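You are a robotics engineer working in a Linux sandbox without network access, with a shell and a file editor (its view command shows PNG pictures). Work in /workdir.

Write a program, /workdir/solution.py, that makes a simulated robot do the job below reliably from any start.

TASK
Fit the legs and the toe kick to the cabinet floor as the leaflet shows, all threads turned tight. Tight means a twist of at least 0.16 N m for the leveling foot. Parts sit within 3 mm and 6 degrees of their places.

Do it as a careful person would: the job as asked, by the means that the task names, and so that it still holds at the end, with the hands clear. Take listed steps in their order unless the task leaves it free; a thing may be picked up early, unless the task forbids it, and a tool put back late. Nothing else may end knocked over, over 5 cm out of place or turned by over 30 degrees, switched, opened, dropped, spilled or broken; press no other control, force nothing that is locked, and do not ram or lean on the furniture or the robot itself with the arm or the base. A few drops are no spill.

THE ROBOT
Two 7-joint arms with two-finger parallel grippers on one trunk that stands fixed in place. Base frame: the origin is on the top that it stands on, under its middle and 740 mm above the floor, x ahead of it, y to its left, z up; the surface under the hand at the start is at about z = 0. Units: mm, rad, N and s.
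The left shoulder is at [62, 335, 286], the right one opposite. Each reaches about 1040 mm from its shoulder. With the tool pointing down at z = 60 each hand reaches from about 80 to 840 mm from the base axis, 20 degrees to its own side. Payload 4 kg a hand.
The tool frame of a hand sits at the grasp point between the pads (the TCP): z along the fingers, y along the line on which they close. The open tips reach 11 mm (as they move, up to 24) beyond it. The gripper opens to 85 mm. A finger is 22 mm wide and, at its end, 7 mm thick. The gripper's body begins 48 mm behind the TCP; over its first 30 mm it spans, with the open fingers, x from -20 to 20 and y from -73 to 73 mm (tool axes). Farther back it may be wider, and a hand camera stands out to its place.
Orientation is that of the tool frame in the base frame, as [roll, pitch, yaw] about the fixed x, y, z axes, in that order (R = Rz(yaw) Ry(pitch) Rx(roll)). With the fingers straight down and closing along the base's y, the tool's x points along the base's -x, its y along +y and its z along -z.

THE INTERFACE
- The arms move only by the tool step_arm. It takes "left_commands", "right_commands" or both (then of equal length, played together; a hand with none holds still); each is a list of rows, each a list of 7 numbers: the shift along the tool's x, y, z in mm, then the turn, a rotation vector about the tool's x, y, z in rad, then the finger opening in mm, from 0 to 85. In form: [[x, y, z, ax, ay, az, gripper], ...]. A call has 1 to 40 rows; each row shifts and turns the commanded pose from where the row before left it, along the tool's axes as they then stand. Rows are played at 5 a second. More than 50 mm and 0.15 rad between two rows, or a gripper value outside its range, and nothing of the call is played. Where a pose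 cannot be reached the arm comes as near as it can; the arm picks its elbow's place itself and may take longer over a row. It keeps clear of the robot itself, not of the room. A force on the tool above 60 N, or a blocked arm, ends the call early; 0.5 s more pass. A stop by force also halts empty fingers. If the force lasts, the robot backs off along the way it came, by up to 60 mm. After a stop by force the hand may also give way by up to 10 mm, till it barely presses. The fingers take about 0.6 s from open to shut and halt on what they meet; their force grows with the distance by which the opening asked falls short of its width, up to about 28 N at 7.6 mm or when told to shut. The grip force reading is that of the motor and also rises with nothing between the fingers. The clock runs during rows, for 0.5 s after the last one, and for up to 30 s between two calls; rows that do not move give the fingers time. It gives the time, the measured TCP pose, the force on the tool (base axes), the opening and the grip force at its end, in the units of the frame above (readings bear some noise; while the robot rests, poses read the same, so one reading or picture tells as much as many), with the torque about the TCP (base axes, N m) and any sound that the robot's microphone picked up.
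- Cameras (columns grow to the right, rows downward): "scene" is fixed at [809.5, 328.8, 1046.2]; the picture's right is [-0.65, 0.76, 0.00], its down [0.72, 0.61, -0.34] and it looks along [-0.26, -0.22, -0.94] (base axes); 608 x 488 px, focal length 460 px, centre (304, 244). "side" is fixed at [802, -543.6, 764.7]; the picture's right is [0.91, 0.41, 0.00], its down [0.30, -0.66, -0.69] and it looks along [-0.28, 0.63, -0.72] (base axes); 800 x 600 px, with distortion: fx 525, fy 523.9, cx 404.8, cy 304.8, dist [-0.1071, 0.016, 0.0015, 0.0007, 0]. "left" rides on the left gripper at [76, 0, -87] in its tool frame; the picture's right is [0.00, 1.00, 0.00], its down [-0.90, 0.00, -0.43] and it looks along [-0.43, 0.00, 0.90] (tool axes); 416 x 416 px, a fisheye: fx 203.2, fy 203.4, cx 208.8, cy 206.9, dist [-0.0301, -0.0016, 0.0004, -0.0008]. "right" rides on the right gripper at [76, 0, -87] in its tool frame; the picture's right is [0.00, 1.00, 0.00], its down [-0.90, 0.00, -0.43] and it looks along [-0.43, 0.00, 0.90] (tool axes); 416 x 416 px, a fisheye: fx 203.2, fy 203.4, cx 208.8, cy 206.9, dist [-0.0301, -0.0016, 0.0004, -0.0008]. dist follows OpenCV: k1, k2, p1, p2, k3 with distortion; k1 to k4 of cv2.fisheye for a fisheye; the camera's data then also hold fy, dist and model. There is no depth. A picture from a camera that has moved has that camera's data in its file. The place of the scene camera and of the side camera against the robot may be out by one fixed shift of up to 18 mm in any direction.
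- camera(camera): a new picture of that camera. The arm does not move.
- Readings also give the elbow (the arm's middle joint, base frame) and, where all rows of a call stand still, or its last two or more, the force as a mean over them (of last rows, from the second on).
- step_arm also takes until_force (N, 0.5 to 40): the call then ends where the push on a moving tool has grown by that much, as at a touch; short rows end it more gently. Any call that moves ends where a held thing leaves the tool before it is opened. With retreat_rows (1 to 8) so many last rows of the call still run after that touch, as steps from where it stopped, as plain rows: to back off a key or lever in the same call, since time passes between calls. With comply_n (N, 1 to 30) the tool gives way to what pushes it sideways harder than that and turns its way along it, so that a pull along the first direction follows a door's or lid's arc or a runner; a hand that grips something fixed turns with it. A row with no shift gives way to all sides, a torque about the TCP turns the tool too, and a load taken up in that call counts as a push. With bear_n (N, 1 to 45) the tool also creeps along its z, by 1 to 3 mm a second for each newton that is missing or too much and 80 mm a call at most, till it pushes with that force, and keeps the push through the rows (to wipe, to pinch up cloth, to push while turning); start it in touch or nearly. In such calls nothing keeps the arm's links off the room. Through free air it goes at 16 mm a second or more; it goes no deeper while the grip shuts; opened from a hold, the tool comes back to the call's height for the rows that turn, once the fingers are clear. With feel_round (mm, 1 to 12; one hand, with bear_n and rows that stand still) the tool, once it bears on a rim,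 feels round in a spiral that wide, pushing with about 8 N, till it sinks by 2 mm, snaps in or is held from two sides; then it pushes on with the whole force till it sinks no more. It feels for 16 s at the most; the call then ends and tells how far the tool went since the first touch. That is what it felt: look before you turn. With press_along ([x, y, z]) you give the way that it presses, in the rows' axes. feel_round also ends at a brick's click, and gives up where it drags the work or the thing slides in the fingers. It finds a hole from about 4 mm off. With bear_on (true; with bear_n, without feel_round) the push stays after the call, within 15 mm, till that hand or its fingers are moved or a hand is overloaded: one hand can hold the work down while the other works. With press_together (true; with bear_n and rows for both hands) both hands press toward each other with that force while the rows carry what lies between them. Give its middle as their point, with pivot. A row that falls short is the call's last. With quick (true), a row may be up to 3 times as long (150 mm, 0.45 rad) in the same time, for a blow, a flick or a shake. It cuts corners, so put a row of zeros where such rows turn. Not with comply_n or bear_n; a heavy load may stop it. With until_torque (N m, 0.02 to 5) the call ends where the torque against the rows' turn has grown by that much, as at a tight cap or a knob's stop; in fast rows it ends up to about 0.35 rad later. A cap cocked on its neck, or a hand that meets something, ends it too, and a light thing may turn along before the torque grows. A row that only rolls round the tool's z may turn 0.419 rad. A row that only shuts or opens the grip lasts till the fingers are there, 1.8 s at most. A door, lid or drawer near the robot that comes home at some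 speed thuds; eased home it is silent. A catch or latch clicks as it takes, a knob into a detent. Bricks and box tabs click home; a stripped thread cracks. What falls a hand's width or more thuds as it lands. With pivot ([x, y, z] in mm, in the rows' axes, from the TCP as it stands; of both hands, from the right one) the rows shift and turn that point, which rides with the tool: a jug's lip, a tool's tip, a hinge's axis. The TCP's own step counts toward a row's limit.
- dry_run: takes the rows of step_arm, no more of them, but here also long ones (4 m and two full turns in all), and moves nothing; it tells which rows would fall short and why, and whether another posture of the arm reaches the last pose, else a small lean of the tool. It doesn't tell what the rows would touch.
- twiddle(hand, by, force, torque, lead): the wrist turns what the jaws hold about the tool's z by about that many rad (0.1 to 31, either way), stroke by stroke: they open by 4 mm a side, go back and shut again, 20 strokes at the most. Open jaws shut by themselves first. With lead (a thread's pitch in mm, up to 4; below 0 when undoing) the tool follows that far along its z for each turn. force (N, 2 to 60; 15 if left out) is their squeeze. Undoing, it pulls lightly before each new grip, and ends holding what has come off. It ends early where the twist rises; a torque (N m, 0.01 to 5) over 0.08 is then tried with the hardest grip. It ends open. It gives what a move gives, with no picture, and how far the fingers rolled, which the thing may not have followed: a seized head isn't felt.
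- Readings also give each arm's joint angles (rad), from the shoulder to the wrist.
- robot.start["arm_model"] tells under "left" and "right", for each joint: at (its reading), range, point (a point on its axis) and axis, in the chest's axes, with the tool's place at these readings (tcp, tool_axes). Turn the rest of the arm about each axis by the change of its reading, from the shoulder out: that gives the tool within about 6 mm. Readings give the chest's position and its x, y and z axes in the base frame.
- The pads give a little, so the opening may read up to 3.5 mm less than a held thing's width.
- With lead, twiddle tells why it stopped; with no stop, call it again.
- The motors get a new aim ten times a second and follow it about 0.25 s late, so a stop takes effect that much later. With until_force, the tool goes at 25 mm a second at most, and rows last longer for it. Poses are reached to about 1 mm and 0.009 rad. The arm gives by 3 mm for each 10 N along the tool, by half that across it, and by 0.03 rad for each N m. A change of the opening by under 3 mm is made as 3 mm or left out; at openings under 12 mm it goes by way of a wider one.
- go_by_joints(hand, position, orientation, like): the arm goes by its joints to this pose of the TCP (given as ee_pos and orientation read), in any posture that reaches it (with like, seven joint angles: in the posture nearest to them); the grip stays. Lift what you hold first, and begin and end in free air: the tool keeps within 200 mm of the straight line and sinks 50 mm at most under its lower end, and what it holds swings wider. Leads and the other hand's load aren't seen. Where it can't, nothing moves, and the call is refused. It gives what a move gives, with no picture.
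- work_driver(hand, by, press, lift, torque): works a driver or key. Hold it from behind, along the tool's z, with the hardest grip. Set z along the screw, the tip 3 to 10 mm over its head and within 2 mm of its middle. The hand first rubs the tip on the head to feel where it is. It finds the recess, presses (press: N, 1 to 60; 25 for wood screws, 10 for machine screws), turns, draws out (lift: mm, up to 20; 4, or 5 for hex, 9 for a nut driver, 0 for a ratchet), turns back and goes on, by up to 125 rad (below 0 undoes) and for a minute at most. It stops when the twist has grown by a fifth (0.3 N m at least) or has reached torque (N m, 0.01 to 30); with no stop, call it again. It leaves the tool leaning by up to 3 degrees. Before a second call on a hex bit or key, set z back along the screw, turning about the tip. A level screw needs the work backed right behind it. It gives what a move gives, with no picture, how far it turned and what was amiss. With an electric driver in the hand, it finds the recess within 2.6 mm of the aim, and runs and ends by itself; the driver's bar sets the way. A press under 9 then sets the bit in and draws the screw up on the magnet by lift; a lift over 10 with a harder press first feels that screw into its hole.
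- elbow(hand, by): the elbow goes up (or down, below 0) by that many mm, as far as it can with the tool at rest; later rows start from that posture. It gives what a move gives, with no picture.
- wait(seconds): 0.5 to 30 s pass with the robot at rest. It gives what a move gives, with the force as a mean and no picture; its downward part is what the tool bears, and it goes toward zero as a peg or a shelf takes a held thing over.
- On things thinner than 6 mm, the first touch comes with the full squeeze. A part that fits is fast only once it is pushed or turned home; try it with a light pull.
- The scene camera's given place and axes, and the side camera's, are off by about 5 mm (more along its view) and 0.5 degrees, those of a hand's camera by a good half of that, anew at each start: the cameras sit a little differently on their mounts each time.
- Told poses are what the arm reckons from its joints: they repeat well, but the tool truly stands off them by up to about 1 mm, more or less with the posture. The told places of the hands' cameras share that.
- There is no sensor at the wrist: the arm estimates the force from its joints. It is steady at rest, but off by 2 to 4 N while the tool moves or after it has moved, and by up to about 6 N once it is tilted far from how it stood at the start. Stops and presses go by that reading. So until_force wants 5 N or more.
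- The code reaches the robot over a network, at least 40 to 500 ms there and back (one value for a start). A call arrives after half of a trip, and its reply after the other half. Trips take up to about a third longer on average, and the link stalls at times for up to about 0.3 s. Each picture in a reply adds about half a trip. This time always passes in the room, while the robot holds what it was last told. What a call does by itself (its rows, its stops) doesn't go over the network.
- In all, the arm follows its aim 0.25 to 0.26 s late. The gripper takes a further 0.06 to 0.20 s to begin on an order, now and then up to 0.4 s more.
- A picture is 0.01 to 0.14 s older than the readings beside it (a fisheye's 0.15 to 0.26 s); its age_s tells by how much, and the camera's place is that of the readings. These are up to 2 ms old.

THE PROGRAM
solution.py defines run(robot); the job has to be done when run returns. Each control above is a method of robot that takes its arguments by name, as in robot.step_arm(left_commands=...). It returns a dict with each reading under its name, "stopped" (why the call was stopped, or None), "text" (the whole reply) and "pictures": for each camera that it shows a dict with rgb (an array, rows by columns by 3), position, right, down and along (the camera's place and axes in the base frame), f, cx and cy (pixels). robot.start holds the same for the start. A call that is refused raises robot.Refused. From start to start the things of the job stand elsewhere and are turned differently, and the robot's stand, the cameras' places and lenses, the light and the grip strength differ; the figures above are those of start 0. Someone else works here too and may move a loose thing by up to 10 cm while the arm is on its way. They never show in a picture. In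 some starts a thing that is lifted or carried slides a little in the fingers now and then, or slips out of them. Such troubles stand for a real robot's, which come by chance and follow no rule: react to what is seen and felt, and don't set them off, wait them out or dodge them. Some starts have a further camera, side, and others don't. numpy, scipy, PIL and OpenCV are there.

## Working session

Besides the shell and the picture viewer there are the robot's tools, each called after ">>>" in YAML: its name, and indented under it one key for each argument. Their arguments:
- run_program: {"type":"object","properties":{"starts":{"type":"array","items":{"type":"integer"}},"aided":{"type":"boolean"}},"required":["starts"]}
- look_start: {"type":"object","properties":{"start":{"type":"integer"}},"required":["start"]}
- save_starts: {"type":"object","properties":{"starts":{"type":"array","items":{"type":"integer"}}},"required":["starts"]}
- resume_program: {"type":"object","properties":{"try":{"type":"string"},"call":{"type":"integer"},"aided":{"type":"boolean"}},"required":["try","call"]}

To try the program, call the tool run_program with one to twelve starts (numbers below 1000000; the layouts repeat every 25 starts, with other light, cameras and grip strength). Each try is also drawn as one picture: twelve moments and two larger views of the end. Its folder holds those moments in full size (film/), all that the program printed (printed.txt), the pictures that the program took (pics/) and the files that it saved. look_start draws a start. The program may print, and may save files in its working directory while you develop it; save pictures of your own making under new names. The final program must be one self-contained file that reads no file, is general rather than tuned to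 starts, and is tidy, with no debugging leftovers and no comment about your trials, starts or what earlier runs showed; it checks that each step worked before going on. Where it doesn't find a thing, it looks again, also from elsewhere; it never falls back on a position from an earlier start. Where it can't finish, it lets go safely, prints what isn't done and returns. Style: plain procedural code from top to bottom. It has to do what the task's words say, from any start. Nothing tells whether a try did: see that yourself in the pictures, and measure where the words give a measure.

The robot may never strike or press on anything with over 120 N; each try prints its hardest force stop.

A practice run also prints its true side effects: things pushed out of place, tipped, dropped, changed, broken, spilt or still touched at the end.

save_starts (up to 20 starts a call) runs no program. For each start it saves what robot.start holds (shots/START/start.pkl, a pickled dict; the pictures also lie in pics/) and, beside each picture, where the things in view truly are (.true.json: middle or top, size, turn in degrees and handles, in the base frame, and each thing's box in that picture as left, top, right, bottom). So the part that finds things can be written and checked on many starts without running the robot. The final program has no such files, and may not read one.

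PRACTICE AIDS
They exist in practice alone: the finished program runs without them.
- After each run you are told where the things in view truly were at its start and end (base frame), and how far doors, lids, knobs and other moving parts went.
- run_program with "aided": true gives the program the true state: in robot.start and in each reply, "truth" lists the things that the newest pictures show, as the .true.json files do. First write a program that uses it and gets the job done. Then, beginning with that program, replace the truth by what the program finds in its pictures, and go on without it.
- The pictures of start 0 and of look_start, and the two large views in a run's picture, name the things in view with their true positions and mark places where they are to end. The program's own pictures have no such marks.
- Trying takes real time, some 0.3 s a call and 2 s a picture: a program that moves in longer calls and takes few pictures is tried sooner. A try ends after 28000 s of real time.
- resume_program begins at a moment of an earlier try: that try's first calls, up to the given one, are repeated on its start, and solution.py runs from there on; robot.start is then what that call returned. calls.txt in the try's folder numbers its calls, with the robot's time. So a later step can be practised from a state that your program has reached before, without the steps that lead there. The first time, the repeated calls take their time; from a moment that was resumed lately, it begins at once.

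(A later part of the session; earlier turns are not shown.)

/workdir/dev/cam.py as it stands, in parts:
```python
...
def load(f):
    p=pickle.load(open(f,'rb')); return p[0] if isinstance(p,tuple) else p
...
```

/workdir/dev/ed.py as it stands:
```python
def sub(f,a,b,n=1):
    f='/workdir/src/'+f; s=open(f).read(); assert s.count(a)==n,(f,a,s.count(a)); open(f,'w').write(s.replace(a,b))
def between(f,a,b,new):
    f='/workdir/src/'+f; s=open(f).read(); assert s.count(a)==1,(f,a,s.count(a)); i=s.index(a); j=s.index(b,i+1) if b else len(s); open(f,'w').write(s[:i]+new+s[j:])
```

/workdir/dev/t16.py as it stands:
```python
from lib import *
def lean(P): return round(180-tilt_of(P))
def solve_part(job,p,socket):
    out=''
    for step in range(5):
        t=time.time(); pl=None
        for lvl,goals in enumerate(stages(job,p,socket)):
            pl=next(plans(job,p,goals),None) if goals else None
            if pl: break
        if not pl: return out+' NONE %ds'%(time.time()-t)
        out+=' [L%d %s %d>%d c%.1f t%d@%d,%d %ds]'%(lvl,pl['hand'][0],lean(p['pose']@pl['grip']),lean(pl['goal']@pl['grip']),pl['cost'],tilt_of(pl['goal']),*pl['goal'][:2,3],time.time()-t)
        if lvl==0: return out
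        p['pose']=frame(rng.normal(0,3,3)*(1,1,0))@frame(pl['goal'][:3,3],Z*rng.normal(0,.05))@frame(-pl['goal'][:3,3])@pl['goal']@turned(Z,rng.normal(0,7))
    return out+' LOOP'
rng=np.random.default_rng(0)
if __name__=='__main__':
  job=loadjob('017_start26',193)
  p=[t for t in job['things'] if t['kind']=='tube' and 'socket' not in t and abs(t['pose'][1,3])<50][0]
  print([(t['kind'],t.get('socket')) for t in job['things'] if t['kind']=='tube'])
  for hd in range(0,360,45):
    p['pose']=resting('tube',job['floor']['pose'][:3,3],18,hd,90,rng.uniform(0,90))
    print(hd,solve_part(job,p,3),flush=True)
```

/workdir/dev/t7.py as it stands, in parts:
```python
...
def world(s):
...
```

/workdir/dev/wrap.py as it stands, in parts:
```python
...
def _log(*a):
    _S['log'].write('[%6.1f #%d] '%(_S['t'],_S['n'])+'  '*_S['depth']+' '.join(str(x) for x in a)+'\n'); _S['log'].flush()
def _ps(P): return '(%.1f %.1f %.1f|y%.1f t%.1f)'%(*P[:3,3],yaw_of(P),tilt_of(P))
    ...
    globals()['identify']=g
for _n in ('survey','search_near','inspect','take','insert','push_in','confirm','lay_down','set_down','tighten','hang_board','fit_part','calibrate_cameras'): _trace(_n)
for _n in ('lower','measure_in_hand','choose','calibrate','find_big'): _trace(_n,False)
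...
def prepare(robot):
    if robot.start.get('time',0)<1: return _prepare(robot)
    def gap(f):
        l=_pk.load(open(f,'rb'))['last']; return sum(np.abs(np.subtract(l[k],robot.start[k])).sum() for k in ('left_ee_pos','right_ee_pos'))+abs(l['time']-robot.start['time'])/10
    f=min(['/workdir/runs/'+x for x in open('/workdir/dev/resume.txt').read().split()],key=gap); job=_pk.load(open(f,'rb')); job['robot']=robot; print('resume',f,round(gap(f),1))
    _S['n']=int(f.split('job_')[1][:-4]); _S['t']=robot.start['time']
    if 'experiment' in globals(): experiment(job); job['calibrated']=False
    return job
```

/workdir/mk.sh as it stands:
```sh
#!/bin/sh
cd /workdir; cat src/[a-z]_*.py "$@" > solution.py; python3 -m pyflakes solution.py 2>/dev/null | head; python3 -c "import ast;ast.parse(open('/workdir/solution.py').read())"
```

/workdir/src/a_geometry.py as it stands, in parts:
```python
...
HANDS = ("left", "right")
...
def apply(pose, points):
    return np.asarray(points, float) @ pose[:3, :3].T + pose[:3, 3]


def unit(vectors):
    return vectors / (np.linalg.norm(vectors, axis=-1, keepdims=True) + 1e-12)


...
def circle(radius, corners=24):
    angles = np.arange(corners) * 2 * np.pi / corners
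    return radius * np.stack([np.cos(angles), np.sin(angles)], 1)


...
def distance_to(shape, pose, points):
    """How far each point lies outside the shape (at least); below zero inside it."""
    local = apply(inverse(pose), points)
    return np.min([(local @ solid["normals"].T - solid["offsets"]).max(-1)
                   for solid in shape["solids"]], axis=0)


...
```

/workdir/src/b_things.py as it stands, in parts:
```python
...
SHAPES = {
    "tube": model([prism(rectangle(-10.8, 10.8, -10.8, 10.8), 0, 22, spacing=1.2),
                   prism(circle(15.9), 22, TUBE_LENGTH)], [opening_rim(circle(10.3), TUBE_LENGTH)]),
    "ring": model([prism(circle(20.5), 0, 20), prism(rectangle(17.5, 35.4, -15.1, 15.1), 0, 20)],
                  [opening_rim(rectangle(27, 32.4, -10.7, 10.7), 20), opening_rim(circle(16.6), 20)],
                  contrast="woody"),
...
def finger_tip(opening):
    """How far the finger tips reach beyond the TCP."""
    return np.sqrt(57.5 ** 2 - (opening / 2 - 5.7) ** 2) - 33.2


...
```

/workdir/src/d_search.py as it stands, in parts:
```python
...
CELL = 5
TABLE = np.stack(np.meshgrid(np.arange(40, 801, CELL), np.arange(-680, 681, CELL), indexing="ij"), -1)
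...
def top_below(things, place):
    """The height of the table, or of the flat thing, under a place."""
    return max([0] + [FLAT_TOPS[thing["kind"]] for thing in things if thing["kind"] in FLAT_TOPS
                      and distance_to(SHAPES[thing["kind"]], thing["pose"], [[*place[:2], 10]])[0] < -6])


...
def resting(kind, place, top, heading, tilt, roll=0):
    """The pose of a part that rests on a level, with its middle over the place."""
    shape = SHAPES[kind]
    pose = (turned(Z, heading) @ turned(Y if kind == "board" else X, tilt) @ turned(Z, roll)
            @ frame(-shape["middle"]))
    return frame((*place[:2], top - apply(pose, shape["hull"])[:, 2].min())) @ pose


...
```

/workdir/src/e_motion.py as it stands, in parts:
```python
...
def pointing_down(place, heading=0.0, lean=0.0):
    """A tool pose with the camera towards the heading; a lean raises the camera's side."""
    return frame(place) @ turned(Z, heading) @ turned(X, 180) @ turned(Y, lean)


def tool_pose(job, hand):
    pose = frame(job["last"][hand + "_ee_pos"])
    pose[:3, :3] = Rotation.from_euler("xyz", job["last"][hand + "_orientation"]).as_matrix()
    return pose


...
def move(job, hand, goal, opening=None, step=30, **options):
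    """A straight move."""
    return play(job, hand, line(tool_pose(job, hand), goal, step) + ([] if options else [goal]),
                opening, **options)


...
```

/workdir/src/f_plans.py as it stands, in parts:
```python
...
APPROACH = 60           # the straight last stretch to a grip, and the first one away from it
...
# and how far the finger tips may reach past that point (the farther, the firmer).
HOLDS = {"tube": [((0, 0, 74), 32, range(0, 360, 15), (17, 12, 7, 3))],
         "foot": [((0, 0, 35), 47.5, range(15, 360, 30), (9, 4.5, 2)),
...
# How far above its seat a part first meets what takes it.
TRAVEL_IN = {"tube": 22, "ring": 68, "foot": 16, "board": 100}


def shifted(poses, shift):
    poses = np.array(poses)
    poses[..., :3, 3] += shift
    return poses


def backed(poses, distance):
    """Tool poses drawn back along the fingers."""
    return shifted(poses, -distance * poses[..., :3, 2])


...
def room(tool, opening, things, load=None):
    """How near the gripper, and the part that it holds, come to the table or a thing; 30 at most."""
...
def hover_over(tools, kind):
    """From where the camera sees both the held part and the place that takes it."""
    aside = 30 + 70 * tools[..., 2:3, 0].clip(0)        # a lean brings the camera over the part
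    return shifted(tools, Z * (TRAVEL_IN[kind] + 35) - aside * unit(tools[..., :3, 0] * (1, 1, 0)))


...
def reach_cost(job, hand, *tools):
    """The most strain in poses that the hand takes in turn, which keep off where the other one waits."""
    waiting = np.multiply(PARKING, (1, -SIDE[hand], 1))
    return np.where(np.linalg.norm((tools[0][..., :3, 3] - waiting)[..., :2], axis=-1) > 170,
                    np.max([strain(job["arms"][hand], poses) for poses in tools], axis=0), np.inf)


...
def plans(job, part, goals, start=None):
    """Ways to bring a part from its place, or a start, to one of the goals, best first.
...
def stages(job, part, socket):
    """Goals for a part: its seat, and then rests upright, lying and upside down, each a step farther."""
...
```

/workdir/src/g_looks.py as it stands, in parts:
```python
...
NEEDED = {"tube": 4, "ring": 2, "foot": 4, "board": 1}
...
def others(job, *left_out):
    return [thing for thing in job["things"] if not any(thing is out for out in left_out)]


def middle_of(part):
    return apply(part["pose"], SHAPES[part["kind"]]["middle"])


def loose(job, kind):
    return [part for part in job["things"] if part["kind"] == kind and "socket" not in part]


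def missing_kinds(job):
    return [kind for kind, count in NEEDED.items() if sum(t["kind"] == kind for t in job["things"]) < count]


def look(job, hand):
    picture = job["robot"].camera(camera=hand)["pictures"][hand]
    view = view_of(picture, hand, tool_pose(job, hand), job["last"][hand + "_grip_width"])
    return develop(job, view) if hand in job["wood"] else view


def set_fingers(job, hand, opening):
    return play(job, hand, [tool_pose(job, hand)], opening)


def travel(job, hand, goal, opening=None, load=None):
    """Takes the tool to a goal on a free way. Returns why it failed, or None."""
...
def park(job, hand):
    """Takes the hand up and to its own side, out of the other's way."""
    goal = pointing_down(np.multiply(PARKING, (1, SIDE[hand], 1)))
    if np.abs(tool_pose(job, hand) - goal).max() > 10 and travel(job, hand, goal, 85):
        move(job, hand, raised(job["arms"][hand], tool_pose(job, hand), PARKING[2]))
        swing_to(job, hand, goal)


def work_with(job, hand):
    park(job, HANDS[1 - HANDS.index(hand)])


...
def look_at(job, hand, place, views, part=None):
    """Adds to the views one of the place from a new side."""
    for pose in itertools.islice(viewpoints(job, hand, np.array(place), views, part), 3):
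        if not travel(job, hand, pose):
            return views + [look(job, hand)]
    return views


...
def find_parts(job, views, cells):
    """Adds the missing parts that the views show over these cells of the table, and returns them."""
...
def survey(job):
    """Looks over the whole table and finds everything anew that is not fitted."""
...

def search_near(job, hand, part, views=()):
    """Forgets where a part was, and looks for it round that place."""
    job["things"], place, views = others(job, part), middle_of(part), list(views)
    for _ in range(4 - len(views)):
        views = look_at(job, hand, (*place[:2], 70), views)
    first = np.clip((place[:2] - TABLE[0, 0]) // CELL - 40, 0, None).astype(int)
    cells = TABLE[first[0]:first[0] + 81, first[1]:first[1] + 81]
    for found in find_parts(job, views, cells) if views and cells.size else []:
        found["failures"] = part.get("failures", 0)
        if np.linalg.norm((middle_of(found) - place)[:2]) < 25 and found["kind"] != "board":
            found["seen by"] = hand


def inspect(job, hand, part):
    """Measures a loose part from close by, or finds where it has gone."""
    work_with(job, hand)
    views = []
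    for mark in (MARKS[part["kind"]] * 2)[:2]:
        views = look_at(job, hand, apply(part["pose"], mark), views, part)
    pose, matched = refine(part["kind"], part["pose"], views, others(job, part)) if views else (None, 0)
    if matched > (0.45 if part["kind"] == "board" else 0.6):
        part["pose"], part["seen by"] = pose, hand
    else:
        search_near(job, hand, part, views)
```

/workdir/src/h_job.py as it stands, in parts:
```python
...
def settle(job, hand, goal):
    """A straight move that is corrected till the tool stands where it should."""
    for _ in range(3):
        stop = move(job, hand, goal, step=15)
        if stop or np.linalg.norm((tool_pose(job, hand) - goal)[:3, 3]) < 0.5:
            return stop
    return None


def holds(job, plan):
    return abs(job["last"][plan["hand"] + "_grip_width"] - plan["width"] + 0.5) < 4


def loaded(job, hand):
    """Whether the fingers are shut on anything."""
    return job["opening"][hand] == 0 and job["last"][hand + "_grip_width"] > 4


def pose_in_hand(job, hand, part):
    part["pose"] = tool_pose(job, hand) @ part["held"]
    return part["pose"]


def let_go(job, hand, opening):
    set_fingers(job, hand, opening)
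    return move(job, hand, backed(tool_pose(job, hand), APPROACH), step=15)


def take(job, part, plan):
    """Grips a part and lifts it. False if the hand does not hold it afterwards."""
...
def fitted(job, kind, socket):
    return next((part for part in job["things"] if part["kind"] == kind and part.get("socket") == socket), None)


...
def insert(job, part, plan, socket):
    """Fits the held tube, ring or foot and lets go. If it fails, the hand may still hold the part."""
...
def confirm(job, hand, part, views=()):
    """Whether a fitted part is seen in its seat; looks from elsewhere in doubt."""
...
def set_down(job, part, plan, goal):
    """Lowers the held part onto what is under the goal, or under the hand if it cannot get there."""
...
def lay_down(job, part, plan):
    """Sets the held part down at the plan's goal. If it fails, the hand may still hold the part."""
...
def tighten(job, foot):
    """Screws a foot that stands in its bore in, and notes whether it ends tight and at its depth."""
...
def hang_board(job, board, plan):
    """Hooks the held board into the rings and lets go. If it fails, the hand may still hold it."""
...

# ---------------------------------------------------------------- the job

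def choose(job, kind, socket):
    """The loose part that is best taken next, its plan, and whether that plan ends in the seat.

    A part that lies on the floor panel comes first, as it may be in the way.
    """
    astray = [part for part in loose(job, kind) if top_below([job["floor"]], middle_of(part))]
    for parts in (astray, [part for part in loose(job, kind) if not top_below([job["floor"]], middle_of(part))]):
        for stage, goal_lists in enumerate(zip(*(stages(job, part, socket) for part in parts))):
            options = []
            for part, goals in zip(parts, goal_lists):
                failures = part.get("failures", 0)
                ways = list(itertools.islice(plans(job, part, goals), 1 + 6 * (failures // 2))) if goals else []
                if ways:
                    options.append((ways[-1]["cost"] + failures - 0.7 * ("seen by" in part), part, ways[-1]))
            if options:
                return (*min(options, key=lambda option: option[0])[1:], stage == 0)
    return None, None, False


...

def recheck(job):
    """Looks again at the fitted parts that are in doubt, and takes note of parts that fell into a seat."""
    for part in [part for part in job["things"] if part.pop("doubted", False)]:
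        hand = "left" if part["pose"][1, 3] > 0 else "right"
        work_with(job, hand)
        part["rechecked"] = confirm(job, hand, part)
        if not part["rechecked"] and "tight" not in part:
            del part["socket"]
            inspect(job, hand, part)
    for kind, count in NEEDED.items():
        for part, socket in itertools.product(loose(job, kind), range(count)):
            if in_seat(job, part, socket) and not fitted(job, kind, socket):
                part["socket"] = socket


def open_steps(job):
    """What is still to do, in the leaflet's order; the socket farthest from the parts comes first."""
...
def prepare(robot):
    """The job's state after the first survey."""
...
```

View /workdir/v.png

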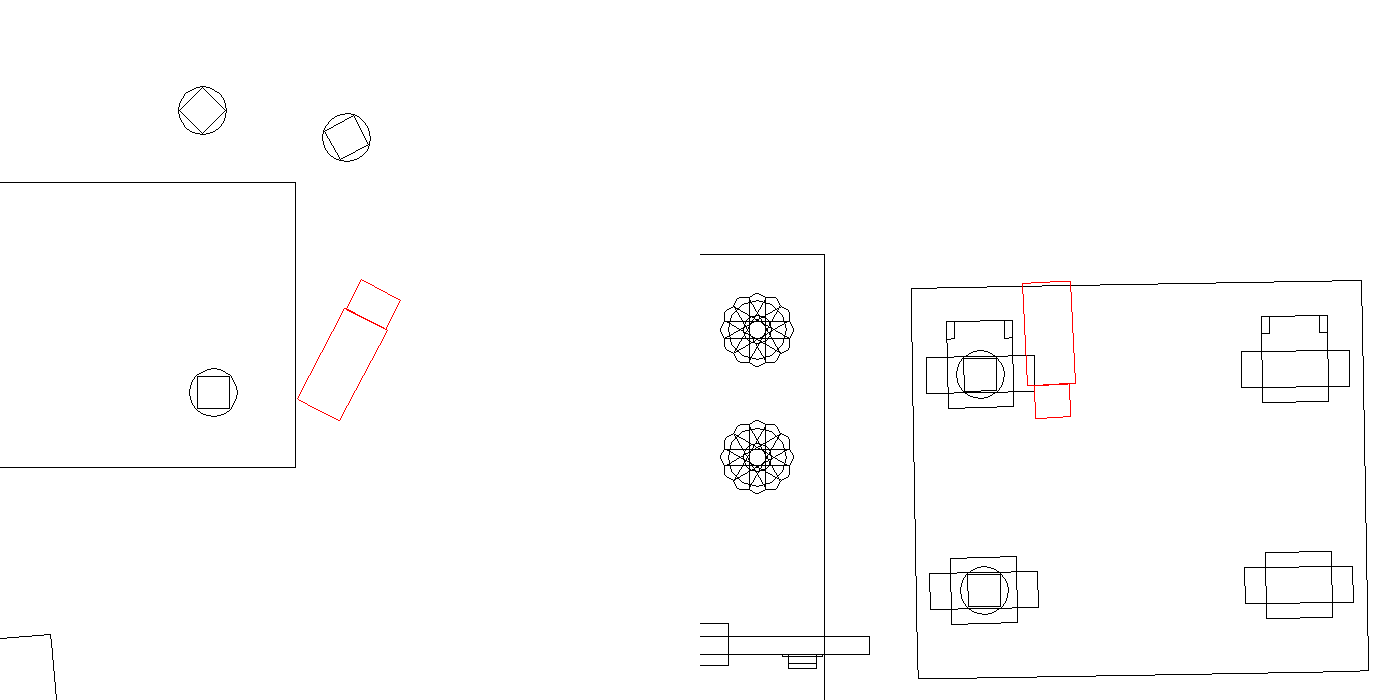

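```bash
cd /workdir/dev; cat /tmp/f180.txt; cat > /tmp/e2.py <<'E'
import sys; sys.path.insert(0,'/workdir/dev')
from ed import *
sub('f_plans.py','''HOLDS = {"tube": [((0, 0, 74), 32, range(0, 360, 15), (17, 12, 7, 3))],''','''HOLDS = {"tube": [((0, 0, 74), 32, range(0, 360, 15), (17, 12, 7, 3)),
                  ((0, 0, 42), 32, range(0, 360, 15), (8, 3))],''')
sub('f_plans.py','''TRAVEL_IN = {"tube": 22, "ring": 68, "foot": 16, "board": 100}
''','''TRAVEL_IN = {"tube": 22, "ring": 68, "foot": 16, "board": 100}
SHOVE = 40              # how far a part that cannot be gripped is pushed
''')
open('/workdir/src/f_plans.py','a').write('''

def shoves(job, part):
    """Pushes with shut fingers that bring a part into the open, best first: hand, tool pose, shift."""
    things, middle = others(job, part), middle_of(part)
    level = top_below(things, middle)
    body = apply(part["pose"], SHAPES[part["kind"]]["edges"][::3, 0]) + (0, 0, 4)
    around = np.array([(*(middle[:2] + offset), level + 8) for radius in (25, 45, 65) for offset in circle(radius)])

    def blocked(points):
        return sum((distance_to(SHAPES[thing["kind"]], thing["pose"], points) < 0).sum() for thing in things)

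    for way in sorted(np.c_[circle(1), np.zeros(24)],
                      key=lambda way: blocked(around + way * SHOVE) + job["random"].uniform(0, 8)):
        end = middle + way * SHOVE
        if (end[0] > 660 or abs(end[1]) > 520 or top_below(things, end) != level
                or any(blocked(body + way * SHOVE * share) for share in (0.5, 1))):
            continue
        for height, heading in itertools.product((5, 14, 23), range(0, 360, 30)):
            over = pointing_down((*middle[:2], level + height + finger_tip(0)), heading)
            tool = next(tool for tool in (shifted(over, -way * back) for back in itertools.count(15, 3))
                        if room(tool, 0, [part]) > 4)
            path = np.array([shifted(tool, way * (SHOVE + 5) * share + Z * up)
                             for share in (0, 0.3, 0.6, 1) for up in (0, 25, APPROACH)])
            hand = min(HANDS, key=lambda hand: reach_cost(job, hand, path).max())
            if np.isfinite(reach_cost(job, hand, path).max()) and all(room(pose, 0, things) > 2 for pose in path):
                yield hand, tool, way * (SHOVE + 5)
''')
between('h_job.py','def choose(','def recheck(','''def shove(job, part):
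    """Pushes a part that no grip is free on into the open, and finds it again."""
    hand, tool, shift = next(shoves(job, part), (None, None, None))
    if hand is None:
        return survey(job)
    work_with(job, hand)
    if not travel(job, hand, backed(tool, APPROACH), 0):
        if not move(job, hand, tool, step=4, until_force=10):
            move(job, hand, shifted(tool, shift), step=3, until_force=10)
            move(job, hand, shifted(tool_pose(job, hand), -4 * unit(shift)))
        move(job, hand, backed(tool_pose(job, hand), APPROACH), step=15)
    job["opening"][hand] = 1.0
    return search_near(job, hand, part)


def choose(job, kind, socket):
    """The loose part that is best taken next, its plan if any, and whether that ends in the seat.

    A part that lies on the floor panel comes first, as it may be in the way.
    """
    parts = [part for part in loose(job, kind) if top_below([job["floor"]], middle_of(part))] or loose(job, kind)
    for stage, goal_lists in enumerate(zip(*(stages(job, part, socket) for part in parts))):
        options = []
        for part, goals in zip(parts, goal_lists):
            failures = part.get("failures", 0)
            ways = list(itertools.islice(plans(job, part, goals), 1 + 6 * (failures // 2))) if goals else []
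            if ways:
                options.append((ways[-1]["cost"] + failures - 0.7 * ("seen by" in part), part, ways[-1]))
        if options:
            return (*min(options, key=lambda option: option[0])[1:], stage == 0)
    return parts[job["random"].integers(len(parts))], None, False


def fit_part(job, kind, socket):
    """One attempt at bringing a part of this kind to its seat, or nearer to it."""
    for _ in range(4):
        part, plan, direct = choose(job, kind, socket)
        hand = plan["hand"] if plan else nearer_hand(part)
        if part.get("seen by") == hand:
            break
        inspect(job, hand, part)
        if not loose(job, kind):
            return None
    else:
        return None
    if plan is None:
        return shove(job, part)
    origin = part["pose"]
    work_with(job, hand)
    if kind == "board":
        for ring in (fitted(job, "ring", socket) for socket in (0, 1)):
            confirm(job, hand, ring)
    if take(job, part, plan):
        if not direct:
            if lay_down(job, part, plan):
                return inspect(job, hand, part)
        elif hang_board(job, part, plan) if kind == "board" else insert(job, part, plan, socket):
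            if confirm(job, hand, part, [look(job, hand)]):
                return None
            del part["socket"]
    if loaded(job, hand):
        set_down(job, part, plan, origin)
    elif job["opening"][hand] == 0:
        let_go(job, hand, plan["release"])
    part["failures"] = part.get("failures", 0) + 1
    return inspect(job, hand, part)


''')
sub('h_job.py','''    job["opening"][hand] = 1.0
''','''    set_fingers(job, hand, 40)
''')
sub('h_job.py','''        hand = "left" if part["pose"][1, 3] > 0 else "right"
''','''        hand = nearer_hand(part)
''')
sub('g_looks.py','def loose(job, kind):','''def nearer_hand(part):
    return "left" if middle_of(part)[1] > 0 else "right"


def loose(job, kind):''')
between('g_looks.py','def search_near(','def inspect(','''def search_near(job, hand, part, views=()):
    """Forgets where a part was, and looks for it round that place, then all over the table."""
    missing = missing_kinds(job)
    job["things"], place, views = others(job, part), middle_of(part), list(views)
    for _ in range(4 - len(views)):
        views = look_at(job, hand, (*place[:2], 70), views)
    first = np.clip((place[:2] - TABLE[0, 0]) // CELL - 40, 0, None).astype(int)
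    cells = TABLE[first[0]:first[0] + 81, first[1]:first[1] + 81]
    for found in find_parts(job, views, cells) if views and cells.size else []:
        found["failures"] = part.get("failures", 0)
        if np.linalg.norm((middle_of(found) - place)[:2]) < 25 and found["kind"] != "board":
            found["seen by"] = hand
    if set(missing_kinds(job)) - set(missing):
        survey(job)


''')
between('h_job.py','''    for _ in range(3):
        if not job["calibrated"]:''',None,'''    for _ in range(3):
        if missing_kinds(job) or not job["calibrated"]:
            survey(job)
    return job


def run(robot):
    job, attempts = prepare(robot), {}
    while job["calibrated"] and open_steps(job):
        kind, socket = open_steps(job)[0]
        action = kind if kind == "tighten" or loose(job, kind) else "search"
        count = attempts[action, kind, socket] = attempts.get((action, kind, socket), 0) + 1
        if count > ATTEMPTS[action]:
            break
        if action == "search" or count % 5 == 0:
            survey(job)
        elif action == "tighten":
            tighten(job, fitted(job, "foot", socket))
        else:
            fit_part(job, kind, socket)
        recheck(job)
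    for hand in HANDS:
        park(job, hand)
    for kind, socket in open_steps(job):
        print("Not done:", kind, socket)
''')
sub('h_job.py','''# ---------------------------------------------------------------- the job
''','''# ---------------------------------------------------------------- the job

ATTEMPTS = {"tube": 14, "ring": 14, "foot": 14, "tighten": 7, "board": 4, "search": 3}

''')
E
python3 /tmp/e2.py; sed -i "s/'fit_part','calibrate_cameras')/'fit_part','calibrate_cameras','shove')/" wrap.py
cat > t26.py <<'E'
from t7 import *
from t16 import solve_part
for c in (5,9):
    job,p,so=pickle.load(open(f'/tmp/case_tube_{c}.pkl','rb')); job['random']=np.random.default_rng(0)
    print(c,solve_part(job,dict(p),so) if 0 else '',flush=True); P=p['pose']
    print(solve_part(job,p,so)); p['pose']=P
    t=time.time(); h,tool,sh=next(shoves(job,p),(None,)*3); print(h,tool[:3,3]-middle_of(p),sh,time.time()-t)
    p['pose']=shifted(p['pose'],sh*0.9); print(solve_part(job,p,so))
job=world(3); job['random']=np.random.default_rng(0); st=[t for t in job['things'] if t['kind']=='stand'][0]; p=[t for t in job['things'] if t['kind']=='tube' and t['pose'][2,3]<1][0]
for pl,hd in (((0,-116.2),90),((111.2,0),0),((-111.2,0),180)):
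    p['pose']=resting('tube',apply(st['pose'],(*pl,0)),0,hd,90,10); P=p['pose']
    print(solve_part(job,p,0)); p['pose']=P
    t=time.time(); h,tool,sh=next(shoves(job,p),(None,)*3); print(h,tool[:3,3]-middle_of(p),sh,time.time()-t)
    p['pose']=shifted(p['pose'],sh*0.9); print(solve_part(job,p,0))
E
timeout 500 python3 t26.py
```

```text
11 2 [406. 261.] 34  [L2 l 45>45 c12.4 t90@620,-254 90s] [L0 r 46>45 c5.7 t0@512,-136 0s]
3 2 [229. 286.] 0  [L2 l 45>45 c13.1 t90@570,476 54s] [L0 l 45>45 c5.3 t0@591,-150 0s]
3 1 [565. 293.] 34  [L2 l 60>30 c12.7 t90@630,476 49s] [L0 l 45>45 c5.6 t0@447,60 0s]
10 0 [402. -74.] 18  [L2 r 60>30 c12.9 t90@549,-513 42s] [L0 r 46>45 c5.7 t0@582,85 0s]
10 2 [468. 576.] 0  [L2 l 45>46 c12.6 t90@560,474 43s] [L0 l 45>45 c5.3 t0@582,-125 0s]
15 3 [520. 250.] 34  [L2 l 45>48 c12.7 t90@620,474 47s] [L0 l 46>45 c5.6 t0@434,-129 0s]
5 
 [L2 r 1>1 c7.2 t90@543,-6 13s] [L0 r 45>45 c5.9 t0@573,59 0s]
right [-30.    51.96  31.12] [ 22.5  -38.97   0.  ] 0.18820405006408691
 [L2 r 1>1 c6.4 t90@543,-6 14s] [L0 r 46>45 c6.0 t0@573,59 0s]
9 
 NONE 19s
left [63.75 17.08 13.17] [-43.47 -11.65   0.  ] 1.1657741069793701
 [L2 l 20>20 c9.1 t90@385,63 19s] [L0 l 45>45 c8.4 t0@573,-38 0s]
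 NONE 13s
right [-18.    31.18  31.18] [ 22.5  -38.97   0.  ] 0.16391515731811523
 [L2 r 5>5 c7.1 t90@496,-6 14s] [L0 r 45>45 c6.5 t0@591,60 0s]
 NONE 15s
right [ 0.   66.   13.18] [ -0. -45.   0.] 0.41109347343444824
 NONE 14s
 NONE 14s
right [26.08 -6.99 31.18] [-43.47  11.65   0.  ] 0.08302545547485352
 [L0 r 46>45 c6.2 t0@591,60 0s]
```

```bash
cd /workdir/dev; cat > drop.py <<'E'

# practice only: lets go of some parts to exercise the recovery
_D={}
_take0=take
def take(job,part,plan):
    if not _D:
        rng=_D['rng']=np.random.default_rng(int(abs(job['floor']['pose'][0,3]*1000)))
        for k in ('tube','ring','foot'): _D[k]=int(rng.integers(NEEDED[k]))
    r=_take0(job,part,plan); k=part['kind']; h=plan['hand']; rng=_D['rng']
    if not r or k not in _D: return r
    _D[k]-=1
    if _D[k]!=-1: return r
    mode=rng.choice(['lift','lift','transit','hover'])
    if mode!='lift':
        goal=hover_over(plan['goal']@inverse(part['held']),k)
        if mode=='transit':
            s=rng.uniform(0.3,0.8); goal[:2,3]=goal[:2,3]*s+(1-s)*tool_pose(job,h)[:2,3]; goal[2,3]=220
        travel(job,h,goal,load=part)
    pose_in_hand(job,h,part); _log('DROP',k,mode,_ps(part['pose']))
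    set_fingers(job,h,plan['width']+8); set_fingers(job,h,0)
    return False
E
cd /workdir; ./mk.sh dev/wrap.py dev/drop.py
```

```text
(no output)
```

>>> run_program:
  starts: [26,27,39,44,45,36,49,34]
  aided: true

```text
start 26: the program ran to its end; ended at 1631 s after 602 calls; force stops 0; side effects: none; picture: runs/023_start26/film.png
truly, at the start (base frame, mm): cabinet floor middle [495.0, -43.0, 23.0], turned 91.0 degrees; leg tube middle [649.0, -337.0, 45.0], turned 153.0 degrees; leg tube middle [676.0, -230.0, 45.0], turned -59.0 degrees; leg tube middle [465.0, -365.0, 49.0], turned 90.0 degrees; leg tube middle [329.0, -394.0, 16.0], turned 96.0 degrees; toe kick ring middle [598.0, 390.0, 44.0], turned 90.0 degrees; toe kick ring middle [513.0, 390.0, 44.0], turned 90.0 degrees; toe kick board middle [385.0, 295.0, 77.0], turned 90.0 degrees; leveling foot middle [661.0, 210.0, 26.0], turned -167.0 degrees; leveling foot middle [527.0, 470.0, 21.0], turned -2.0 degrees; leveling foot middle [320.0, 247.0, 18.0], turned 73.0 degrees; leveling foot middle [515.0, 305.0, 27.0], turned 90.0 degrees; foot rack middle [500.0, 305.0, 26.0], turned 90.0 degrees; cabinet leg leaflet middle [203.0, -50.0, 133.0], turned 89.0 degrees; leg stand middle [510.0, -320.0, 10.0], turned 90.0 degrees
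truly, at the end (base frame, mm): cabinet floor middle [498.0, -39.0, 23.0], turned 92.0 degrees; leg tube middle [573.0, -142.0, 63.0], turned -179.0 degrees; leg tube middle [422.0, 63.0, 63.0], turned 1.0 degrees; leg tube middle [566.0, 69.0, 63.0], turned -177.0 degrees; leg tube middle [429.0, -147.0, 63.0], turned -178.0 degrees; toe kick ring middle [581.0, -141.0, 50.0], turned 92.0 degrees; toe kick ring middle [574.0, 69.0, 50.0], turned 92.0 degrees; toe kick board middle [609.0, -36.0, 61.0], turned 92.0 degrees; leveling foot middle [573.0, -142.0, 101.0], turned 137.0 degrees; leveling foot middle [429.0, -147.0, 101.0], turned -160.0 degrees; leveling foot middle [422.0, 63.0, 101.0], turned -28.0 degrees; leveling foot middle [566.0, 69.0, 101.0], turned 12.0 degrees; foot rack middle [500.0, 305.0, 26.0], turned 90.0 degrees; leg stand middle [510.0, -320.0, 10.0], turned 90.0 degrees
time 1631.2 calls 602 cpu 228

start 27: the program ran to its end; ended at 982 s after 427 calls; force stops 0; side effects: lg clip0 on the floor; picture: runs/023_start27/film.png
truly, at the start (base frame, mm): cabinet floor middle [462.0, 11.0, 23.0], turned 91.0 degrees; leg tube middle [211.0, -316.0, 45.0], turned -72.0 degrees; leg tube middle [617.0, -249.0, 45.0], turned -176.0 degrees; leg tube middle [420.0, -302.0, 49.0], turned 90.0 degrees; leg tube middle [354.0, -396.0, 45.0], turned 11.0 degrees; toe kick ring middle [547.0, 440.0, 44.0], turned 90.0 degrees; toe kick ring middle [462.0, 440.0, 44.0], turned 90.0 degrees; toe kick board middle [335.0, 345.0, 77.0], turned 90.0 degrees; leveling foot middle [233.0, 347.0, 21.0], turned 81.0 degrees; leveling foot middle [482.0, 526.0, 21.0], turned -3.0 degrees; leveling foot middle [583.0, 568.0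, 21.0], turned -86.0 degrees; leveling foot middle [465.0, 355.0, 27.0], turned 90.0 degrees; cabinet leg leaflet middle [181.0, -8.0, 133.0], turned 86.0 degrees; foot rack middle [450.0, 355.0, 26.0], turned 90.0 degrees; leg stand middle [464.0, -256.0, 10.0], turned 90.0 degrees
truly, at the end (base frame, mm): cabinet floor middle [462.0, 12.0, 23.0], turned 91.0 degrees; leg tube middle [391.0, -95.0, 63.0], turned -90.0 degrees; leg tube middle [532.0, 118.0, 63.0], turned -89.0 degrees; leg tube middle [388.0, 116.0, 63.0], turned 1.0 degrees; leg tube middle [535.0, -93.0, 63.0], turned 0.0 degrees; toe kick ring middle [1680.0, -571.0, -730.0], turned -74.0 degrees; toe kick ring middle [543.0, -93.0, 50.0], turned 91.0 degrees; toe kick board middle [335.0, 345.0, 77.0], turned 90.0 degrees; leveling foot middle [233.0, 347.0, 21.0], turned 81.0 degrees; leveling foot middle [482.0, 526.0, 21.0], turned -3.0 degrees; leveling foot middle [583.0, 568.0, 21.0], turned -86.0 degrees; leveling foot middle [465.0, 355.0, 27.0], turned 90.0 degrees; foot rack middle [450.0, 355.0, 26.0], turned 90.0 degrees; leg stand middle [464.0, -256.0, 10.0], turned 90.0 degrees
Not done: ring 0
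Not done: foot 1
Not done: foot 3
Not done: foot 0
Not done: foot 2
Not done: board 0
time 981.7 calls 427 cpu 280

start 39: the program ran to its end; ended at 1173 s after 442 calls; force stops 0; side effects: lg leg1 on the floor; picture: runs/023_start39/film.png
truly, at the start (base frame, mm): cabinet floor middle [510.0, -20.0, 23.0], turned 90.0 degrees; leg tube middle [637.0, -306.0, 45.0], turned 11.0 degrees; leg tube middle [676.0, -224.0, 45.0], turned 80.0 degrees; leg tube middle [461.0, -343.0, 49.0], turned 94.0 degrees; leg tube middle [679.0, 16.0, 45.0], turned 13.0 degrees; toe kick ring middle [597.0, 390.0, 44.0], turned 90.0 degrees; toe kick ring middle [512.0, 390.0, 44.0], turned 90.0 degrees; toe kick board middle [385.0, 295.0, 77.0], turned 90.0 degrees; leveling foot middle [541.0, 519.0, 21.0], turned -162.0 degrees; leveling foot middle [600.0, 305.0, 27.0], turned 90.0 degrees; leveling foot middle [315.0, 249.0, 24.0], turned -96.0 degrees; leveling foot middle [515.0, 305.0, 27.0], turned 90.0 degrees; leg stand middle [503.0, -295.0, 10.0], turned 94.0 degrees; cabinet leg leaflet middle [199.0, -48.0, 133.0], turned 80.0 degrees; foot rack middle [500.0, 305.0, 26.0], turned 90.0 degrees
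truly, at the end (base frame, mm): cabinet floor middle [510.0, -20.0, 23.0], turned 90.0 degrees; leg tube middle [438.0, 85.0, 63.0], turned 91.0 degrees; leg tube middle [628.0, 344.0, -724.0], turned 85.0 degrees; leg tube middle [582.0, 85.0, 63.0], turned -90.0 degrees; leg tube middle [582.0, -125.0, 63.0], turned 0.0 degrees; toe kick ring middle [597.0, 390.0, 44.0], turned 90.0 degrees; toe kick ring middle [512.0, 390.0, 44.0], turned 90.0 degrees; toe kick board middle [385.0, 295.0, 77.0], turned 90.0 degrees; leveling foot middle [541.0, 519.0, 21.0], turned -162.0 degrees; leveling foot middle [600.0, 305.0, 27.0], turned 90.0 degrees; leveling foot middle [315.0, 249.0, 24.0], turned -96.0 degrees; leveling foot middle [515.0, 305.0, 27.0], turned 90.0 degrees; foot rack middle [500.0, 305.0, 26.0], turned 90.0 degrees; leg stand middle [503.0, -295.0, 10.0], turned 94.0 degrees
Not done: tube 3
Not done: ring 1
Not done: ring 0
Not done: foot 1
Not done: foot 3
Not done: foot 0
Not done: foot 2
Not done: board 0
time 1172.6 calls 442 cpu 462

start 44: the program ran to its end; ended at 1317 s after 498 calls; force stops 0; side effects: none; picture: runs/023_start44/film.png
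truly, at the start (base frame, mm): cabinet floor middle [500.0, 19.0, 23.0], turned 90.0 degrees; leg tube middle [252.0, -237.0, 45.0], turned 158.0 degrees; leg tube middle [277.0, -333.0, 45.0], turned -17.0 degrees; leg tube middle [465.0, -315.0, 49.0], turned 90.0 degrees; leg tube middle [655.0, -233.0, 45.0], turned -37.0 degrees; toe kick ring middle [598.0, 440.0, 44.0], turned 90.0 degrees; toe kick ring middle [513.0, 440.0, 44.0], turned 90.0 degrees; toe kick board middle [385.0, 345.0, 77.0], turned 90.0 degrees; leveling foot middle [508.0, 564.0, 21.0], turned -52.0 degrees; leveling foot middle [689.0, 380.0, 24.0], turned -87.0 degrees; leveling foot middle [307.0, 286.0, 24.0], turned -100.0 degrees; leveling foot middle [515.0, 355.0, 27.0], turned 90.0 degrees; foot rack middle [500.0, 355.0, 26.0], turned 90.0 degrees; leg stand middle [510.0, -270.0, 10.0], turned 90.0 degrees; cabinet leg leaflet middle [182.0, 46.0, 133.0], turned 92.0 degrees
truly, at the end (base frame, mm): cabinet floor middle [500.0, 19.0, 23.0], turned 90.0 degrees; leg tube middle [429.0, -87.0, 63.0], turned -178.0 degrees; leg tube middle [573.0, -86.0, 63.0], turned 0.0 degrees; leg tube middle [428.0, 124.0, 63.0], turned 179.0 degrees; leg tube middle [572.0, 124.0, 63.0], turned -90.0 degrees; toe kick ring middle [581.0, -86.0, 50.0], turned -91.0 degrees; toe kick ring middle [580.0, 124.0, 50.0], turned 90.0 degrees; toe kick board middle [385.0, 345.0, 77.0], turned 90.0 degrees; leveling foot middle [508.0, 564.0, 21.0], turned -52.0 degrees; leveling foot middle [689.0, 380.0, 24.0], turned -87.0 degrees; leveling foot middle [307.0, 286.0, 24.0], turned -100.0 degrees; leveling foot middle [515.0, 355.0, 27.0], turned 90.0 degrees; foot rack middle [500.0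, 355.0, 26.0], turned 90.0 degrees; leg stand middle [510.0, -270.0, 10.0], turned 90.0 degrees
Not done: ring 1
Not done: foot 3
Not done: foot 1
Not done: foot 2
Not done: foot 0
Not done: board 0
time 1316.6 calls 498 cpu 269

start 45: the program ran to its end; ended at 1609 s after 496 calls; force stops 0; side effects: none; picture: runs/023_start45/film.png
truly, at the start (base frame, mm): cabinet floor middle [523.0, -28.0, 23.0], turned 86.0 degrees; leg tube middle [659.0, -224.0, 45.0], turned 161.0 degrees; leg tube middle [325.0, -264.0, 45.0], turned 77.0 degrees; leg tube middle [469.0, -370.0, 49.0], turned 85.0 degrees; leg tube middle [658.0, -315.0, 45.0], turned 98.0 degrees; toe kick ring middle [592.0, 395.0, 44.0], turned 91.0 degrees; toe kick ring middle [507.0, 393.0, 44.0], turned 91.0 degrees; toe kick board middle [381.0, 296.0, 77.0], turned 91.0 degrees; leveling foot middle [319.0, 284.0, 18.0], turned 84.0 degrees; leveling foot middle [596.0, 310.0, 27.0], turned 91.0 degrees; leveling foot middle [512.0, 223.0, 27.0], turned 91.0 degrees; leveling foot middle [511.0, 308.0, 27.0], turned 91.0 degrees; foot rack middle [496.0, 308.0, 26.0], turned 91.0 degrees; leg stand middle [518.0, -329.0, 10.0], turned 85.0 degrees; cabinet leg leaflet middle [188.0, -5.0, 133.0], turned 86.0 degrees
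truly, at the end (base frame, mm): cabinet floor middle [523.0, -28.0, 23.0], turned 86.0 degrees; leg tube middle [459.0, 82.0, 63.0], turned -93.0 degrees; leg tube middle [444.0, -128.0, 63.0], turned 86.0 degrees; leg tube middle [587.0, -139.0, 63.0], turned 175.0 degrees; leg tube middle [603.0, 71.0, 63.0], turned -4.0 degrees; toe kick ring middle [595.0, -139.0, 50.0], turned 86.0 degrees; toe kick ring middle [611.0, 70.0, 50.0], turned 86.0 degrees; toe kick board middle [634.0, -37.0, 61.0], turned 86.0 degrees; leveling foot middle [459.0, 82.0, 101.0], turned -169.0 degrees; leveling foot middle [587.0, -139.0, 101.0], turned 101.0 degrees; leveling foot middle [444.0, -128.0, 101.0], turned 85.0 degrees; leveling foot middle [603.0, 71.0, 101.0], turned 70.0 degrees; foot rack middle [496.0, 308.0, 26.0], turned 91.0 degrees; leg stand middle [517.0, -329.0, 10.0], turned 85.0 degrees
time 1609.0 calls 496 cpu 260

start 36: the program ran to its end; ended at 809 s after 328 calls; force stops 0; side effects: lg leg0 on the floor; picture: runs/023_start36/film.png
truly, at the start (base frame, mm): cabinet floor middle [437.0, -34.0, 23.0], turned 92.0 degrees; leg tube middle [605.0, -277.0, 45.0], turned 32.0 degrees; leg tube middle [627.0, -132.0, 45.0], turned 91.0 degrees; leg tube middle [415.0, -365.0, 49.0], turned 90.0 degrees; leg tube middle [323.0, -376.0, 45.0], turned 105.0 degrees; toe kick ring middle [547.0, 390.0, 44.0], turned 90.0 degrees; toe kick ring middle [462.0, 390.0, 44.0], turned 90.0 degrees; toe kick board middle [335.0, 295.0, 77.0], turned 90.0 degrees; leveling foot middle [207.0, 271.0, 21.0], turned 158.0 degrees; leveling foot middle [550.0, 305.0, 27.0], turned 90.0 degrees; leveling foot middle [465.0, 220.0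, 27.0], turned 90.0 degrees; leveling foot middle [465.0, 305.0, 27.0], turned 90.0 degrees; foot rack middle [450.0, 305.0, 26.0], turned 90.0 degrees; leg stand middle [460.0, -320.0, 10.0], turned 90.0 degrees; cabinet leg leaflet middle [165.0, -23.0, 133.0], turned 90.0 degrees
truly, at the end (base frame, mm): cabinet floor middle [437.0, -34.0, 23.0], turned 92.0 degrees; leg tube middle [322.0, -319.0, -724.0], turned 17.0 degrees; leg tube middle [361.0, 69.0, 63.0], turned -179.0 degrees; leg tube middle [505.0, 73.0, 63.0], turned 92.0 degrees; leg tube middle [512.0, -137.0, 63.0], turned 92.0 degrees; toe kick ring middle [547.0, 390.0, 44.0], turned 90.0 degrees; toe kick ring middle [462.0, 390.0, 44.0], turned 90.0 degrees; toe kick board middle [335.0, 295.0, 77.0], turned 90.0 degrees; leveling foot middle [207.0, 271.0, 21.0], turned 158.0 degrees; leveling foot middle [550.0, 305.0, 27.0], turned 90.0 degrees; leveling foot middle [465.0, 220.0, 27.0], turned 90.0 degrees; leveling foot middle [465.0, 305.0, 27.0], turned 90.0 degrees; foot rack middle [450.0, 305.0, 26.0], turned 90.0 degrees; leg stand middle [460.0, -320.0, 10.0], turned 90.0 degrees
Not done: tube 3
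Not done: ring 1
Not done: ring 0
Not done: foot 1
Not done: foot 3
Not done: foot 0
Not done: foot 2
Not done: board 0
time 809.3 calls 328 cpu 291

start 49: the program ran to its end; ended at 3247 s after 1034 calls; force stops 0; side effects: none; picture: runs/023_start49/film.png
truly, at the start (base frame, mm): cabinet floor middle [482.0, 12.0, 23.0], turned 85.0 degrees; leg tube middle [255.0, -394.0, 45.0], turned 120.0 degrees; leg tube middle [589.0, -268.0, 45.0], turned -160.0 degrees; leg tube middle [415.0, -315.0, 49.0], turned 90.0 degrees; leg tube middle [463.0, -477.0, 45.0], turned -178.0 degrees; toe kick ring middle [548.0, 440.0, 44.0], turned 90.0 degrees; toe kick ring middle [463.0, 440.0, 44.0], turned 90.0 degrees; toe kick board middle [335.0, 345.0, 77.0], turned 90.0 degrees; leveling foot middle [550.0, 270.0, 27.0], turned 90.0 degrees; leveling foot middle [442.0, 551.0, 21.0], turned -169.0 degrees; leveling foot middle [179.0, 293.0, 21.0], turned -24.0 degrees; leveling foot middle [465.0, 355.0, 27.0], turned 90.0 degrees; foot rack middle [450.0, 355.0, 26.0], turned 90.0 degrees; cabinet leg leaflet middle [169.0, -2.0, 133.0], turned 93.0 degrees; leg stand middle [460.0, -270.0, 10.0], turned 90.0 degrees
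truly, at the end (base frame, mm): cabinet floor middle [482.0, 12.0, 23.0], turned 85.0 degrees; leg tube middle [401.0, -86.0, 63.0], turned -95.0 degrees; leg tube middle [563.0, 110.0, 63.0], turned 173.0 degrees; leg tube middle [545.0, -99.0, 63.0], turned 86.0 degrees; leg tube middle [420.0, 123.0, 63.0], turned -4.0 degrees; toe kick ring middle [552.0, -100.0, 50.0], turned 84.0 degrees; toe kick ring middle [570.0, 112.0, 54.0], turned 105.0 degrees; toe kick board middle [335.0, 345.0, 77.0], turned 90.0 degrees; leveling foot middle [401.0, -86.0, 101.0], turned 70.0 degrees; leveling foot middle [545.0, -99.0, 101.0], turned -174.0 degrees; leveling foot middle [120.0, 242.0, 21.0], turned -60.0 degrees; leveling foot middle [562.0, 110.0, 101.0], turned 66.0 degrees; foot rack middle [450.0, 355.0, 26.0], turned 90.0 degrees; leg stand middle [460.0, -270.0, 10.0], turned 90.0 degrees
Not done: foot 2
Not done: board 0
time 3247.3 calls 1034 cpu 2132

start 34: the program ran to its end; ended at 1370 s after 504 calls; force stops 0; side effects: none; picture: runs/023_start34/film.png
truly, at the start (base frame, mm): cabinet floor middle [510.0, 30.0, 23.0], turned 90.0 degrees; leg tube middle [482.0, -151.0, 45.0], turned -174.0 degrees; leg tube middle [555.0, -225.0, 49.0], turned 90.0 degrees; leg tube middle [465.0, -315.0, 49.0], turned 90.0 degrees; leg tube middle [650.0, -195.0, 45.0], turned 61.0 degrees; toe kick ring middle [598.0, 440.0, 44.0], turned 90.0 degrees; toe kick ring middle [513.0, 440.0, 44.0], turned 90.0 degrees; toe kick board middle [385.0, 345.0, 77.0], turned 90.0 degrees; leveling foot middle [600.0, 270.0, 27.0], turned 90.0 degrees; leveling foot middle [565.0, 555.0, 21.0], turned 158.0 degrees; leveling foot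 middle [515.0, 270.0, 27.0], turned 90.0 degrees; leveling foot middle [515.0, 355.0, 27.0], turned 90.0 degrees; foot rack middle [500.0, 355.0, 26.0], turned 90.0 degrees; cabinet leg leaflet middle [206.0, -7.0, 133.0], turned 84.0 degrees; leg stand middle [510.0, -270.0, 10.0], turned 90.0 degrees
truly, at the end (base frame, mm): cabinet floor middle [508.0, 30.0, 23.0], turned 90.0 degrees; leg tube middle [580.0, -75.0, 63.0], turned 178.0 degrees; leg tube middle [436.0, 135.0, 63.0], turned -180.0 degrees; leg tube middle [436.0, -74.0, 63.0], turned 89.0 degrees; leg tube middle [580.0, 135.0, 63.0], turned 88.0 degrees; toe kick ring middle [588.0, -75.0, 50.0], turned 90.0 degrees; toe kick ring middle [589.0, 135.0, 50.0], turned -90.0 degrees; toe kick board middle [619.0, 30.0, 61.0], turned 90.0 degrees; leveling foot middle [580.0, 135.0, 101.0], turned 131.0 degrees; leveling foot middle [436.0, -74.0, 101.0], turned 44.0 degrees; leveling foot middle [580.0, -75.0, 101.0], turned 149.0 degrees; leveling foot middle [436.0, 135.0, 101.0], turned 75.0 degrees; foot rack middle [500.0, 355.0, 26.0], turned 90.0 degrees; leg stand middle [510.0, -270.0, 10.0], turned 90.0 degrees
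time 1369.3 calls 504 cpu 96
```

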